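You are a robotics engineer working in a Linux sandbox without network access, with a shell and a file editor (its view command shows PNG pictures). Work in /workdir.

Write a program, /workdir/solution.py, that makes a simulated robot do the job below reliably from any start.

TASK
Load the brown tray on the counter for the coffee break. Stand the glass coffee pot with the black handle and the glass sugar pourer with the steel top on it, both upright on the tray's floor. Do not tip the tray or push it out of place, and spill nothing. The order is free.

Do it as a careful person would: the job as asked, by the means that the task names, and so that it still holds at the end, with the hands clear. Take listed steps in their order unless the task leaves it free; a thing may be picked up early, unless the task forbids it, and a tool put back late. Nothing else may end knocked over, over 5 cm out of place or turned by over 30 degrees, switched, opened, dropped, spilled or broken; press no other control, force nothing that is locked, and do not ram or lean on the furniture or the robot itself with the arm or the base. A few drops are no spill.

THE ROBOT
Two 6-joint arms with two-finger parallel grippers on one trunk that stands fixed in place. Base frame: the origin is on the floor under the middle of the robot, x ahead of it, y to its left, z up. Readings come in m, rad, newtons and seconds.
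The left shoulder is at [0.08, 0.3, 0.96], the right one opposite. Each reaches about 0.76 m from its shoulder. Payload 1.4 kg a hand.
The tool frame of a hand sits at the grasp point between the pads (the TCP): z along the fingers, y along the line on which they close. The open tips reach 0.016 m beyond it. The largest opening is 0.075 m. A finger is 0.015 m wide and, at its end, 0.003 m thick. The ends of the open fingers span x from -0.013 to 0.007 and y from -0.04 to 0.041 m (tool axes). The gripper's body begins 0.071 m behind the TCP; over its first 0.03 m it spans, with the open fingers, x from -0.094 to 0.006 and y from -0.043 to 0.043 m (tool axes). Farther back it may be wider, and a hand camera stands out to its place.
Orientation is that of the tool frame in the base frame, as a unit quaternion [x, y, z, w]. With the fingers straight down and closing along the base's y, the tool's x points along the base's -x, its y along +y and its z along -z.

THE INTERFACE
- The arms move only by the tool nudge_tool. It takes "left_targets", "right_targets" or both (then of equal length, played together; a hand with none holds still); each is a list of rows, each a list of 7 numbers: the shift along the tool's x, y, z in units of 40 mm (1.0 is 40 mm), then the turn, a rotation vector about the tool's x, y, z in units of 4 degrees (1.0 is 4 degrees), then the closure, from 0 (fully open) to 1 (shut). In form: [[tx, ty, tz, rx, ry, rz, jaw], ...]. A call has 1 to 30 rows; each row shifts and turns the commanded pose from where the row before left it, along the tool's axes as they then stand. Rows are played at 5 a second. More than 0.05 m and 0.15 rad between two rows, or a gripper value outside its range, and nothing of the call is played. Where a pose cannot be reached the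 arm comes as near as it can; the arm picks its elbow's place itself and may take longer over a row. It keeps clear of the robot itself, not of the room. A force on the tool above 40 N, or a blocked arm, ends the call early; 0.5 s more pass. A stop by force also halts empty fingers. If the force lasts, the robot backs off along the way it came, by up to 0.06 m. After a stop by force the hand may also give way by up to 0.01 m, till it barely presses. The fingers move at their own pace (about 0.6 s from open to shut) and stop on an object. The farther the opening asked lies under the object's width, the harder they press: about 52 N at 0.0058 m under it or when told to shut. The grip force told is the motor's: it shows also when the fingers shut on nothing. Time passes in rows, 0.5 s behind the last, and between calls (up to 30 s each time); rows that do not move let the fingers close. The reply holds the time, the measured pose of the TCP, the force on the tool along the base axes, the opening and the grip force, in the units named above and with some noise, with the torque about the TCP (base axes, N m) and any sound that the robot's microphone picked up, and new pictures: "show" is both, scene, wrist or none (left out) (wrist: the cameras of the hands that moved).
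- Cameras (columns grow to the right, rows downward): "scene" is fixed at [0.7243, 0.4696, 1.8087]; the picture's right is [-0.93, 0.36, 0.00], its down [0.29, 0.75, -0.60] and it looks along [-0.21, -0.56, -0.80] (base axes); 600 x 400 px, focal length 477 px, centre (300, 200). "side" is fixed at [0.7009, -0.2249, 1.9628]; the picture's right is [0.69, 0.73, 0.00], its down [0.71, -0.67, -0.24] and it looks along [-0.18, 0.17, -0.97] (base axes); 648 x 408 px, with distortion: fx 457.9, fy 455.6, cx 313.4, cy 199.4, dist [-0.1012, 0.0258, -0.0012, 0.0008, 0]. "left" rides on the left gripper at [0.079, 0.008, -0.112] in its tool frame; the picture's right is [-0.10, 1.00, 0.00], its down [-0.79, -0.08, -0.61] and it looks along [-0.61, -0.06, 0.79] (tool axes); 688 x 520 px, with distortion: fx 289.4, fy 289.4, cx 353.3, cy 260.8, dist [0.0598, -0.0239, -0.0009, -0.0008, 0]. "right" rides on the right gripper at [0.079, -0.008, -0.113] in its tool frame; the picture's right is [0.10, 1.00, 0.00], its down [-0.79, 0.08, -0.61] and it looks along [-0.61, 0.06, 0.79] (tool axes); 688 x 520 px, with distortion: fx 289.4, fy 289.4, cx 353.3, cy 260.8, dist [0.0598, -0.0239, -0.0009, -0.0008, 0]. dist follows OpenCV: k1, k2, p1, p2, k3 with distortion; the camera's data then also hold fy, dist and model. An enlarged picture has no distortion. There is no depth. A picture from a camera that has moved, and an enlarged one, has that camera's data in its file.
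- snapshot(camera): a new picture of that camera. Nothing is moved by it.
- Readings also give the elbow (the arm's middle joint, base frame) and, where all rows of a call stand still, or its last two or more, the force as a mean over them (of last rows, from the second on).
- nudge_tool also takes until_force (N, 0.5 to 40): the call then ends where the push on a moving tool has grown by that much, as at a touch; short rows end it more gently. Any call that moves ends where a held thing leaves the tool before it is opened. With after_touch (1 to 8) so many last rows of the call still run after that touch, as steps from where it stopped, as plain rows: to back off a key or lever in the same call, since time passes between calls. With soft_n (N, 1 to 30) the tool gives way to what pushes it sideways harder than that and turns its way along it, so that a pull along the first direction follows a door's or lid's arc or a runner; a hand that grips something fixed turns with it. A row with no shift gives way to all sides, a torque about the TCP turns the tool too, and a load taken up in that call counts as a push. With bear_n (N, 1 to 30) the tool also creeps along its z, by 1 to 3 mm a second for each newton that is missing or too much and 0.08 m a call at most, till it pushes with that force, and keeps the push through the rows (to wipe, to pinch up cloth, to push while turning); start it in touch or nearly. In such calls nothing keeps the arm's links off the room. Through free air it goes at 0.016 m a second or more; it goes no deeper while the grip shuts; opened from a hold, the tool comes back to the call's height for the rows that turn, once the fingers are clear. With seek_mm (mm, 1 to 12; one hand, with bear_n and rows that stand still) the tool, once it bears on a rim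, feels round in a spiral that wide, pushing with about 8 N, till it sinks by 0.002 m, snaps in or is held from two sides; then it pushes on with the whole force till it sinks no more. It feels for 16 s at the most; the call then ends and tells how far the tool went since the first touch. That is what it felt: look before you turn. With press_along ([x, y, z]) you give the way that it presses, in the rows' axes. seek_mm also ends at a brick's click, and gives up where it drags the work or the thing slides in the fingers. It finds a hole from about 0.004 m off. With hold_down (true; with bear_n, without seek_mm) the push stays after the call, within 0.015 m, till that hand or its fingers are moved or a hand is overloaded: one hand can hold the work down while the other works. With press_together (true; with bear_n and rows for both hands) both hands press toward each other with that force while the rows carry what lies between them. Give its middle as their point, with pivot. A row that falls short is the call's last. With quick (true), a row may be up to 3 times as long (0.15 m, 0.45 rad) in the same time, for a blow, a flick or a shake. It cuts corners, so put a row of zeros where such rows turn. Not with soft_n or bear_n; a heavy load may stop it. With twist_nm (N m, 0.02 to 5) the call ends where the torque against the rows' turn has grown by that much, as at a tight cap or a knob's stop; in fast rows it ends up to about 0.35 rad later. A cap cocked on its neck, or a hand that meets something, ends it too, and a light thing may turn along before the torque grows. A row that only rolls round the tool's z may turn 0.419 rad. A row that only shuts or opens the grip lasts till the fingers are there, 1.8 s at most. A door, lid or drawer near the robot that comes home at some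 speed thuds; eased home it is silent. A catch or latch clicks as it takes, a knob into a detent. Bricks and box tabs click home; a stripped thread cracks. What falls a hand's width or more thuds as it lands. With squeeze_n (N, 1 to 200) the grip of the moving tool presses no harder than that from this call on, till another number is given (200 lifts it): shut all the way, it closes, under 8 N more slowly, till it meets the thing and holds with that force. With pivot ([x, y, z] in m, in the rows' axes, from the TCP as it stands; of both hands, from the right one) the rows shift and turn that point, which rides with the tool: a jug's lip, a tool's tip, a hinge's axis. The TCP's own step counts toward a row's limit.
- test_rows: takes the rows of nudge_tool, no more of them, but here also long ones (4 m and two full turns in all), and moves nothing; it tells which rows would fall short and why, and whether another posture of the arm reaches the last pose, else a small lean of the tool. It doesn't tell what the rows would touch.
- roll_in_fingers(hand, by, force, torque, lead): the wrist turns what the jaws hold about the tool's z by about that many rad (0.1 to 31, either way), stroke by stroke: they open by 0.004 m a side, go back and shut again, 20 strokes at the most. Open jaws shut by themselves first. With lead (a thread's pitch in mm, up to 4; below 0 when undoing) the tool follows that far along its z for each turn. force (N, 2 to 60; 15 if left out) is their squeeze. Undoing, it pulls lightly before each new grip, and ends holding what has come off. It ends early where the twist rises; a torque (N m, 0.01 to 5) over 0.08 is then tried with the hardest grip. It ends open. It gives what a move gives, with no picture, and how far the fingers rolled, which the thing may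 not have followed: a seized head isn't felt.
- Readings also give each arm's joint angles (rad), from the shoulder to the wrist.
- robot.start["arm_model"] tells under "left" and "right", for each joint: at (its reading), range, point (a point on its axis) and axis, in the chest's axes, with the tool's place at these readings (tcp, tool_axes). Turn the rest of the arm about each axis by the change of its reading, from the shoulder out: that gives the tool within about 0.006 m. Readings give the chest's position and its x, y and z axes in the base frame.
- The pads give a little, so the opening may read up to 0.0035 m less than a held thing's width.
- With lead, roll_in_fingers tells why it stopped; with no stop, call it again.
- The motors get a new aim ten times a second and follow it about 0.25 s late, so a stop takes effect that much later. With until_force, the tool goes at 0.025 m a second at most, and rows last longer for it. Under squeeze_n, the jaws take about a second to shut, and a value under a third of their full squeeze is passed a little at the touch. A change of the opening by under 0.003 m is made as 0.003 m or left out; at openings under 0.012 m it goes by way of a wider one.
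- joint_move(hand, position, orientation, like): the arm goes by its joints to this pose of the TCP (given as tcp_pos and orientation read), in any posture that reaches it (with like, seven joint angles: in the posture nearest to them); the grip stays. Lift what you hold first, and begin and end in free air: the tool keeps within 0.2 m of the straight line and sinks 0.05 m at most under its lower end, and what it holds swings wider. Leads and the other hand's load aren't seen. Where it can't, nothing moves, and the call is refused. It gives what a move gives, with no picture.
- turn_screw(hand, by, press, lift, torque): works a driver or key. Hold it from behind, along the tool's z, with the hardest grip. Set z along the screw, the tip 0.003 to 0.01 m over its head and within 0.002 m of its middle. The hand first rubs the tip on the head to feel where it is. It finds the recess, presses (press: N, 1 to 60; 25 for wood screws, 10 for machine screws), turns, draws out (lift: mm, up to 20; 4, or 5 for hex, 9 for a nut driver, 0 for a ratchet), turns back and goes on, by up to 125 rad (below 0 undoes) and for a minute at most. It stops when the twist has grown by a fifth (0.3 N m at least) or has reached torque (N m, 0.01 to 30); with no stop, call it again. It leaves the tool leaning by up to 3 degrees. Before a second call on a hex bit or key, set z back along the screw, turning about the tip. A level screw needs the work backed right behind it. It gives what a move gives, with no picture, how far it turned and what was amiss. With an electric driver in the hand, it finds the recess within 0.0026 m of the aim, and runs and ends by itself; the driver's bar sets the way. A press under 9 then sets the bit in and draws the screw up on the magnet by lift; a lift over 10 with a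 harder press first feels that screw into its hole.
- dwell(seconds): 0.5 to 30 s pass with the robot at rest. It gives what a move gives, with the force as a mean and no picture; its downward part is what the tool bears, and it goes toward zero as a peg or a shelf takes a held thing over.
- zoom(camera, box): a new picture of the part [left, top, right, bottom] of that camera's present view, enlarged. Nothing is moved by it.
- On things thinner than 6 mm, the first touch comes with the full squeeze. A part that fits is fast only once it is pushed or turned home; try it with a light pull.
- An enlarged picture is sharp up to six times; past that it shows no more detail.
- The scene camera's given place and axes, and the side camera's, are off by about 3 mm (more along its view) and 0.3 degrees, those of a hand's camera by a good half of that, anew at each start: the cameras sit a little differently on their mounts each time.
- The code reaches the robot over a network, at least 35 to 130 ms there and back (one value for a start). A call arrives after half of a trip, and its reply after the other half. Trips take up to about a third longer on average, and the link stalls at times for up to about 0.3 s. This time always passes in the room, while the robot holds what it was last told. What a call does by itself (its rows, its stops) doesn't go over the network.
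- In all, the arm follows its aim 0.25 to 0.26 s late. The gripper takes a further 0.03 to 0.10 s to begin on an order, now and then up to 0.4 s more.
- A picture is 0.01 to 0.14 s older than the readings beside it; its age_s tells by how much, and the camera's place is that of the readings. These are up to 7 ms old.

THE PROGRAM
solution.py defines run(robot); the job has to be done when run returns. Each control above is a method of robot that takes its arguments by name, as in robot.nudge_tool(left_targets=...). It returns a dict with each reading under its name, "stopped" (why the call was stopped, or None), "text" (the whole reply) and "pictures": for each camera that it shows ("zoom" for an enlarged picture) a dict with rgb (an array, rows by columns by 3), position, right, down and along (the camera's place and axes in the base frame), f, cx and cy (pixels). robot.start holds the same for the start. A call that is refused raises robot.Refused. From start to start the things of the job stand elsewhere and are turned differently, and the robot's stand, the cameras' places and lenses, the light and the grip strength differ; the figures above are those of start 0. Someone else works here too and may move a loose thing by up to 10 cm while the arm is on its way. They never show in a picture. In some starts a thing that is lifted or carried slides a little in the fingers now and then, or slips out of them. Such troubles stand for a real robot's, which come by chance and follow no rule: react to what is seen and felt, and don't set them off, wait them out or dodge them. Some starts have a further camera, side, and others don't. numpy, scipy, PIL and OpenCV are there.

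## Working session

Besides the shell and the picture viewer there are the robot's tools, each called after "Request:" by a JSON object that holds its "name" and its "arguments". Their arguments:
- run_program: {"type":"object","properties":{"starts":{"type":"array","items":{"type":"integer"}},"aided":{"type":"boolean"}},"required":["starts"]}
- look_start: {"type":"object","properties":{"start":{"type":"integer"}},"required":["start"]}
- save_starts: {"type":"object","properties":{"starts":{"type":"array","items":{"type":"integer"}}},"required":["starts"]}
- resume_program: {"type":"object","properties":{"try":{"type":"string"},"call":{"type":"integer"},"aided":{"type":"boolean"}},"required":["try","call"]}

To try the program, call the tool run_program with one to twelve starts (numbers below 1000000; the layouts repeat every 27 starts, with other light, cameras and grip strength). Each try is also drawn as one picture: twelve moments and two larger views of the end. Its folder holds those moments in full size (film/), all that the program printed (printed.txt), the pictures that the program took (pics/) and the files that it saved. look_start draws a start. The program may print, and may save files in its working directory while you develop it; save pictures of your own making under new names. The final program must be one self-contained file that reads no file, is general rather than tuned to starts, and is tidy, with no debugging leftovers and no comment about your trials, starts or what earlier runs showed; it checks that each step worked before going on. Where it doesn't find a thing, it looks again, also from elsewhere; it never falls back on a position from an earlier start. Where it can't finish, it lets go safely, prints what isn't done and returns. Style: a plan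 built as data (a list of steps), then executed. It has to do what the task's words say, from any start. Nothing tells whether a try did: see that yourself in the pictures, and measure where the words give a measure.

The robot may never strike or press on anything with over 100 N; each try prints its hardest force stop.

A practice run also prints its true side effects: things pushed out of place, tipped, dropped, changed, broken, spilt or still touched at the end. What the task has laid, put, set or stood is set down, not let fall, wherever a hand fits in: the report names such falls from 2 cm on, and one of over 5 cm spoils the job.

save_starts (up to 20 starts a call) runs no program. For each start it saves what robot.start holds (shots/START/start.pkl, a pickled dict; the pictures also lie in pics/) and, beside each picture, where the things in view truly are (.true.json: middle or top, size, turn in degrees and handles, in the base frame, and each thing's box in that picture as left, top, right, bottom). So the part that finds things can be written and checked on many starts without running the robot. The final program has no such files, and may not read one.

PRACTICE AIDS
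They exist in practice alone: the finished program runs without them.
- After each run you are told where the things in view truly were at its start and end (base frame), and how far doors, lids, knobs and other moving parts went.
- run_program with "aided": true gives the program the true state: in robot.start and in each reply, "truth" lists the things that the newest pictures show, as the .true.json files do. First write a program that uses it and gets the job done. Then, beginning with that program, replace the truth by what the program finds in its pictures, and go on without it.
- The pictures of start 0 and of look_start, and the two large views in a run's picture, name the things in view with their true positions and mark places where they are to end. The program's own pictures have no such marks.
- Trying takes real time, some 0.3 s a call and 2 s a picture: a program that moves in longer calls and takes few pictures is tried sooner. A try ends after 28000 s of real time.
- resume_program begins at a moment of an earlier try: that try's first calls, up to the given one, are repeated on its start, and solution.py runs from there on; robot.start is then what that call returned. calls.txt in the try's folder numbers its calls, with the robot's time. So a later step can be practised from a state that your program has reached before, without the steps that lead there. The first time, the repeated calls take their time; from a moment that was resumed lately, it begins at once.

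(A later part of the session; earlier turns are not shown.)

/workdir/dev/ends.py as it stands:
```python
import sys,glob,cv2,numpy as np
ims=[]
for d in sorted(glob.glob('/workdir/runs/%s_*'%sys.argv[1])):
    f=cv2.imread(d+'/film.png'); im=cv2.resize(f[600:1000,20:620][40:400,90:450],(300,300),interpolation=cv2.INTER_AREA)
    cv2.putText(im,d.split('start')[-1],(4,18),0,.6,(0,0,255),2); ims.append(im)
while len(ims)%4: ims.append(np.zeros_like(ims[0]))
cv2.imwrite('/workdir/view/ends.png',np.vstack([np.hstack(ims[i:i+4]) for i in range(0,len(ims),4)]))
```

Request:
{"name": "run_program", "arguments": {"starts": [22700,23781,24862,25943,27024,28105,29186]}}

```text
start 22700: the program ran to its end; ended at 180 s after 93 calls; force stops 0; side effects: none; picture: runs/043_start22700/film.png
truly, at the start (base frame, m): glass carafe middle [0.602, 0.19, 0.982], turned 180.0 degrees; fruit tray middle [0.64, -0.03, 0.925], turned -90.0 degrees; sugar pourer middle [0.691, -0.257, 0.977], turned -179.0 degrees; dishwasher start key middle [0.474, -0.106, 0.826], slid to -0.0 (shut 0.0, open 0.002); dishwasher cancel key middle [0.474, -0.036, 0.826], slid to -0.0 (shut 0.0, open 0.002)
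truly, at the end (base frame, m): glass carafe middle [0.646, 0.007, 0.986], turned 149.0 degrees; fruit tray middle [0.64, -0.029, 0.925], turned -90.0 degrees; sugar pourer middle [0.593, -0.084, 0.981], turned -158.0 degrees; dishwasher start key middle [0.474, -0.106, 0.826], slid to -0.0 (shut 0.0, open 0.002); dishwasher cancel key middle [0.474, -0.036, 0.826], slid to -0.0 (shut 0.0, open 0.002)
truly, parts that move: dishwasher start key slides from 0 (shut) to 2 (open) mm: -0 at the start, -0 to -0 on the way, -0 at the end; dishwasher cancel key slides from 0 (shut) to 2 (open) mm: -0 at the start, -0 to -0 on the way, -0 at the end; carafe brewer lid turns from 0 (shut) to 75 (open) degrees: -0 at the start, -0 to -0 on the way, -0 at the end; carafe brewer twelve oz key slides from 0 (shut) to 2 (open) mm: -0 at the start, -0 to -0 on the way, -0 at the end; carafe brewer sixteen oz key slides from 0 (shut) to 2 (open) mm: -0 at the start, -0 to -0 on the way, -0 at the end; carafe brewer twenty-two oz key slides from 0 (shut) to 2 (open) mm: -0 at the start, -0 to -0 on the way, -0 at the end; pod brewer lid turns from 0 (shut) to 75 (open) degrees: -0 at the start, -0 to -0 on the way, -0 at the end; pod brewer six oz key slides from 0 (shut) to 2 (open) mm: -0 at the start, -0 to -0 on the way, -0 at the end
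Both things stand on the tray.

start 23781: the program ran to its end; ended at 176 s after 91 calls; force stops 0; side effects: none; picture: runs/043_start23781/film.png
truly, at the start (base frame, m): glass carafe middle [0.602, 0.14, 0.982], turned 180.0 degrees; fruit tray middle [0.616, -0.071, 0.925], turned -172.0 degrees; sugar pourer middle [0.599, -0.361, 0.977], turned -63.0 degrees; dishwasher start key middle [0.474, -0.156, 0.826], slid to -0.0 (shut 0.0, open 0.002); dishwasher cancel key middle [0.474, -0.086, 0.826], slid to -0.0 (shut 0.0, open 0.002)
truly, at the end (base frame, m): glass carafe middle [0.621, -0.034, 0.986], turned 167.0 degrees; fruit tray middle [0.616, -0.071, 0.925], turned -172.0 degrees; sugar pourer middle [0.565, -0.12, 0.981], turned -36.0 degrees; dishwasher start key middle [0.474, -0.156, 0.826], slid to -0.0 (shut 0.0, open 0.002); dishwasher cancel key middle [0.474, -0.086, 0.826], slid to -0.0 (shut 0.0, open 0.002)
truly, parts that move: dishwasher start key slides from 0 (shut) to 2 (open) mm: -0 at the start, -0 to -0 on the way, -0 at the end; dishwasher cancel key slides from 0 (shut) to 2 (open) mm: -0 at the start, -0 to -0 on the way, -0 at the end; carafe brewer lid turns from 0 (shut) to 75 (open) degrees: -0 at the start, -0 to -0 on the way, -0 at the end; carafe brewer twelve oz key slides from 0 (shut) to 2 (open) mm: -0 at the start, -0 to -0 on the way, -0 at the end; carafe brewer sixteen oz key slides from 0 (shut) to 2 (open) mm: -0 at the start, -0 to -0 on the way, -0 at the end; carafe brewer twenty-two oz key slides from 0 (shut) to 2 (open) mm: -0 at the start, -0 to -0 on the way, -0 at the end; pod brewer lid turns from 0 (shut) to 75 (open) degrees: -0 at the start, -0 to -0 on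 the way, -0 at the end; pod brewer six oz key slides from 0 (shut) to 2 (open) mm: -0 at the start, -0 to -0 on the way, -0 at the end
Both things stand on the tray.

start 24862: the program ran to its end; ended at 180 s after 94 calls; force stops 0; side effects: none; picture: runs/043_start24862/film.png
truly, at the start (base frame, m): glass carafe middle [0.602, 0.19, 0.982], turned 180.0 degrees; fruit tray middle [0.618, -0.022, 0.925], turned -166.0 degrees; sugar pourer middle [0.6, -0.345, 0.977], turned -49.0 degrees; dishwasher start key middle [0.474, -0.106, 0.826], slid to -0.0 (shut 0.0, open 0.002); dishwasher cancel key middle [0.474, -0.036, 0.826], slid to -0.0 (shut 0.0, open 0.002)
truly, at the end (base frame, m): glass carafe middle [0.62, 0.016, 0.986], turned 170.0 degrees; fruit tray middle [0.618, -0.022, 0.925], turned -166.0 degrees; sugar pourer middle [0.576, -0.08, 0.981], turned -17.0 degrees; dishwasher start key middle [0.474, -0.106, 0.826], slid to -0.0 (shut 0.0, open 0.002); dishwasher cancel key middle [0.474, -0.036, 0.826], slid to -0.0 (shut 0.0, open 0.002)
truly, parts that move: dishwasher start key slides from 0 (shut) to 2 (open) mm: -0 at the start, -0 to -0 on the way, -0 at the end; dishwasher cancel key slides from 0 (shut) to 2 (open) mm: -0 at the start, -0 to -0 on the way, -0 at the end; carafe brewer lid turns from 0 (shut) to 75 (open) degrees: -0 at the start, -0 to -0 on the way, -0 at the end; carafe brewer twelve oz key slides from 0 (shut) to 2 (open) mm: -0 at the start, -0 to -0 on the way, -0 at the end; carafe brewer sixteen oz key slides from 0 (shut) to 2 (open) mm: -0 at the start, -0 to -0 on the way, -0 at the end; carafe brewer twenty-two oz key slides from 0 (shut) to 2 (open) mm: -0 at the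 start, -0 to -0 on the way, -0 at the end; pod brewer lid turns from 0 (shut) to 75 (open) degrees: -0 at the start, -0 to -0 on the way, -0 at the end; pod brewer six oz key slides from 0 (shut) to 2 (open) mm: -0 at the start, -0 to -0 on the way, -0 at the end
Both things stand on the tray.

start 25943: the program ran to its end; ended at 281 s after 154 calls; force stops 0; side effects: none; picture: runs/043_start25943/film.png
truly, at the start (base frame, m): glass carafe middle [0.602, 0.14, 0.982], turned 180.0 degrees; fruit tray middle [0.651, -0.059, 0.925], turned 176.0 degrees; sugar pourer middle [0.619, -0.408, 0.977], turned -143.0 degrees; dishwasher start key middle [0.474, -0.156, 0.826], slid to -0.0 (shut 0.0, open 0.002); dishwasher cancel key middle [0.474, -0.086, 0.826], slid to -0.0 (shut 0.0, open 0.002)
truly, at the end (base frame, m): glass carafe middle [0.662, -0.029, 0.986], turned 155.0 degrees; fruit tray middle [0.651, -0.059, 0.925], turned 176.0 degrees; sugar pourer middle [0.594, -0.097, 0.981], turned -111.0 degrees; dishwasher start key middle [0.474, -0.156, 0.826], slid to -0.0 (shut 0.0, open 0.002); dishwasher cancel key middle [0.474, -0.086, 0.826], slid to -0.0 (shut 0.0, open 0.002)
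truly, parts that move: dishwasher start key slides from 0 (shut) to 2 (open) mm: -0 at the start, -0 to -0 on the way, -0 at the end; dishwasher cancel key slides from 0 (shut) to 2 (open) mm: -0 at the start, -0 to -0 on the way, -0 at the end; carafe brewer lid turns from 0 (shut) to 75 (open) degrees: -0 at the start, -0 to -0 on the way, -0 at the end; carafe brewer twelve oz key slides from 0 (shut) to 2 (open) mm: -0 at the start, -0 to -0 on the way, -0 at the end; carafe brewer sixteen oz key slides from 0 (shut) to 2 (open) mm: -0 at the start, -0 to -0 on the way, -0 at the end; carafe brewer twenty-two oz key slides from 0 (shut) to 2 (open) mm: -0 at the start, -0 to -0 on the way, -0 at the end; pod brewer lid turns from 0 (shut) to 75 (open) degrees: -0 at the start, -0 to -0 on the way, -0 at the end; pod brewer six oz key slides from 0 (shut) to 2 (open) mm: -0 at the start, -0 to -0 on the way, -0 at the end
put_in: stopped in row 8 (left hand): the held thing left the tool; the commanded pose is now the measured one
put_in: stopped in row 9 (left hand): the held thing left the tool; the commanded pose is now the measured one
Both things stand on the tray.

start 27024: the program ran to its end; ended at 220 s after 109 calls; force stops 0; side effects: none; picture: runs/043_start27024/film.png
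truly, at the start (base frame, m): glass carafe middle [0.602, 0.14, 0.982], turned 180.0 degrees; fruit tray middle [0.636, -0.054, 0.925], turned -11.0 degrees; sugar pourer middle [0.654, -0.382, 0.977], turned -1.0 degrees; dishwasher start key middle [0.474, -0.156, 0.826], slid to -0.0 (shut 0.0, open 0.002); dishwasher cancel key middle [0.474, -0.086, 0.826], slid to -0.0 (shut 0.0, open 0.002)
truly, at the end (base frame, m): glass carafe middle [0.652, -0.021, 0.986], turned 149.0 degrees; fruit tray middle [0.636, -0.054, 0.925], turned -11.0 degrees; sugar pourer middle [0.583, -0.091, 0.981], turned 25.0 degrees; dishwasher start key middle [0.474, -0.156, 0.826], slid to -0.0 (shut 0.0, open 0.002); dishwasher cancel key middle [0.474, -0.086, 0.826], slid to -0.0 (shut 0.0, open 0.002)
truly, parts that move: dishwasher start key slides from 0 (shut) to 2 (open) mm: -0 at the start, -0 to -0 on the way, -0 at the end; dishwasher cancel key slides from 0 (shut) to 2 (open) mm: -0 at the start, -0 to -0 on the way, -0 at the end; carafe brewer lid turns from 0 (shut) to 75 (open) degrees: -0 at the start, -0 to -0 on the way, -0 at the end; carafe brewer twelve oz key slides from 0 (shut) to 2 (open) mm: -0 at the start, -0 to -0 on the way, -0 at the end; carafe brewer sixteen oz key slides from 0 (shut) to 2 (open) mm: -0 at the start, -0 to -0 on the way, -0 at the end; carafe brewer twenty-two oz key slides from 0 (shut) to 2 (open) mm: -0 at the start, -0 to -0 on the way, -0 at the end; pod brewer lid turns from 0 (shut) to 75 (open) degrees: -0 at the start, -0 to -0 on the way, -0 at the end; pod brewer six oz key slides from 0 (shut) to 2 (open) mm: -0 at the start, -0 to -0 on the way, -0 at the end
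approach: the sugar pourer has moved
Both things stand on the tray.

start 28105: the program ran to its end; ended at 444 s after 221 calls; force stops 0; side effects: none; picture: runs/043_start28105/film.png
truly, at the start (base frame, m): glass carafe middle [0.602, 0.14, 0.982], turned 180.0 degrees; fruit tray middle [0.643, -0.07, 0.925], turned -76.0 degrees; sugar pourer middle [0.729, -0.294, 0.977], turned -7.0 degrees; dishwasher start key middle [0.474, -0.156, 0.826], slid to -0.0 (shut 0.0, open 0.002); dishwasher cancel key middle [0.474, -0.086, 0.826], slid to -0.0 (shut 0.0, open 0.002)
truly, at the end (base frame, m): glass carafe middle [0.637, -0.024, 0.986], turned 168.0 degrees; fruit tray middle [0.642, -0.066, 0.925], turned -77.0 degrees; sugar pourer middle [0.612, -0.131, 0.981], turned 25.0 degrees; dishwasher start key middle [0.474, -0.156, 0.826], slid to -0.0 (shut 0.0, open 0.002); dishwasher cancel key middle [0.474, -0.086, 0.826], slid to -0.0 (shut 0.0, open 0.002)
truly, parts that move: dishwasher start key slides from 0 (shut) to 2 (open) mm: -0 at the start, -0 to -0 on the way, -0 at the end; dishwasher cancel key slides from 0 (shut) to 2 (open) mm: -0 at the start, -0 to -0 on the way, -0 at the end; carafe brewer lid turns from 0 (shut) to 75 (open) degrees: -0 at the start, -0 to -0 on the way, -0 at the end; carafe brewer twelve oz key slides from 0 (shut) to 2 (open) mm: -0 at the start, -0 to -0 on the way, -0 at the end; carafe brewer sixteen oz key slides from 0 (shut) to 2 (open) mm: -0 at the start, -0 to -0 on the way, -0 at the end; carafe brewer twenty-two oz key slides from 0 (shut) to 2 (open) mm: -0 at the start, -0 to -0 on the way, -0 at the end; pod brewer lid turns from 0 (shut) to 75 (open) degrees: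 -0 at the start, -0 to -0 on the way, -0 at the end; pod brewer six oz key slides from 0 (shut) to 2 (open) mm: -0 at the start, -0 to -0 on the way, -0 at the end
bring_near: the sugar pourer needs a new grip
put_in: stopped in row 16 (right hand): the held thing left the tool; the commanded pose is now the measured one
put_in: stopped in row 10 (right hand): the held thing left the tool; the commanded pose is now the measured one
put_in: stopped in row 8 (right hand): the held thing left the tool; the commanded pose is now the measured one
Both things stand on the tray.

start 29186: the program ran to its end; ended at 196 s after 102 calls; force stops 0; side effects: none; picture: runs/043_start29186/film.png
truly, at the start (base frame, m): glass carafe middle [0.602, 0.19, 0.982], turned 180.0 degrees; fruit tray middle [0.632, -0.039, 0.925], turned 6.0 degrees; sugar pourer middle [0.691, -0.26, 0.977], turned -40.0 degrees; dishwasher start key middle [0.474, -0.106, 0.826], slid to -0.0 (shut 0.0, open 0.002); dishwasher cancel key middle [0.474, -0.036, 0.826], slid to -0.0 (shut 0.0, open 0.002)
truly, at the end (base frame, m): glass carafe middle [0.636, -0.004, 0.986], turned 164.0 degrees; fruit tray middle [0.632, -0.039, 0.925], turned 6.0 degrees; sugar pourer middle [0.584, -0.092, 0.981], turned -20.0 degrees; dishwasher start key middle [0.474, -0.106, 0.826], slid to -0.0 (shut 0.0, open 0.002); dishwasher cancel key middle [0.474, -0.036, 0.826], slid to -0.0 (shut 0.0, open 0.002)
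truly, parts that move: dishwasher start key slides from 0 (shut) to 2 (open) mm: -0 at the start, -0 to -0 on the way, -0 at the end; dishwasher cancel key slides from 0 (shut) to 2 (open) mm: -0 at the start, -0 to -0 on the way, -0 at the end; carafe brewer lid turns from 0 (shut) to 75 (open) degrees: -0 at the start, -0 to -0 on the way, -0 at the end; carafe brewer twelve oz key slides from 0 (shut) to 2 (open) mm: -0 at the start, -0 to -0 on the way, -0 at the end; carafe brewer sixteen oz key slides from 0 (shut) to 2 (open) mm: -0 at the start, -0 to -0 on the way, -0 at the end; carafe brewer twenty-two oz key slides from 0 (shut) to 2 (open) mm: -0 at the start, -0 to -0 on the way, -0 at the end; pod brewer lid turns from 0 (shut) to 75 (open) degrees: -0 at the start, -0 to -0 on the way, -0 at the end; pod brewer six oz key slides from 0 (shut) to 2 (open) mm: -0 at the start, -0 to -0 on the way, -0 at the end
Both things stand on the tray.
```

```bash
cd /workdir; python3 dev/ends.py '04[23]'; md5sum solution.py runs/041_start1080/solution.py runs/043_start29186/solution.py; grep -c 'left the tool' runs/04[123]_*/printed.txt | grep -v ':0'
```

```text
91e50999ead11f54abcc0cc27566c509  solution.py
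91e50999ead11f54abcc0cc27566c509  runs/041_start1080/solution.py
91e50999ead11f54abcc0cc27566c509  runs/043_start29186/solution.py
runs/041_start3242/printed.txt:1
runs/041_start7566/printed.txt:1
runs/043_start25943/printed.txt:2
runs/043_start28105/printed.txt:3
```

View /workdir/view/ends.png

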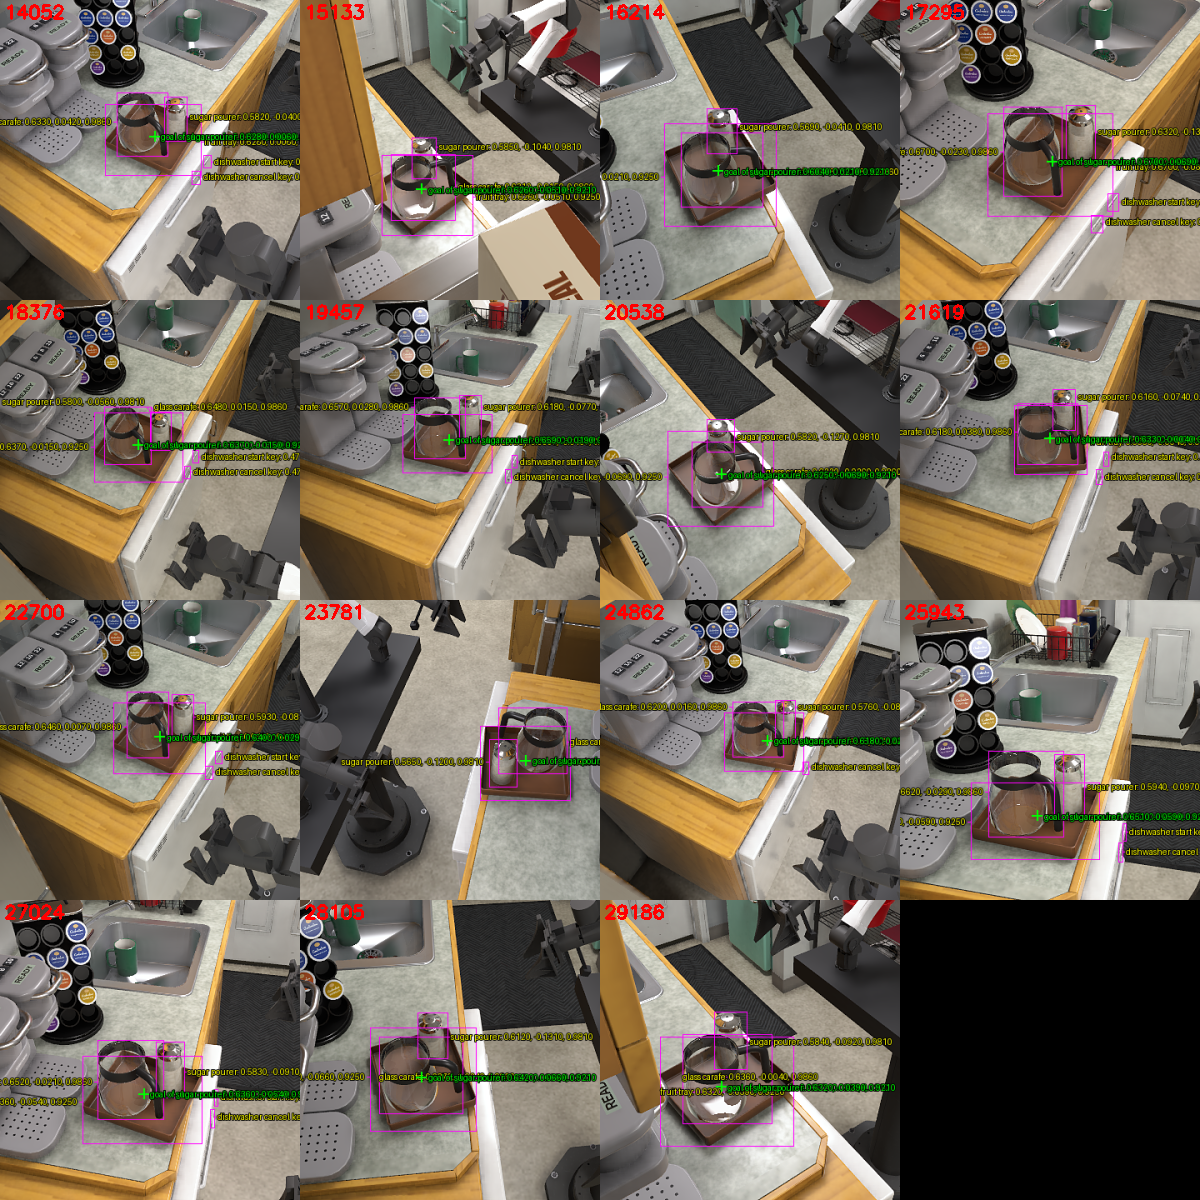

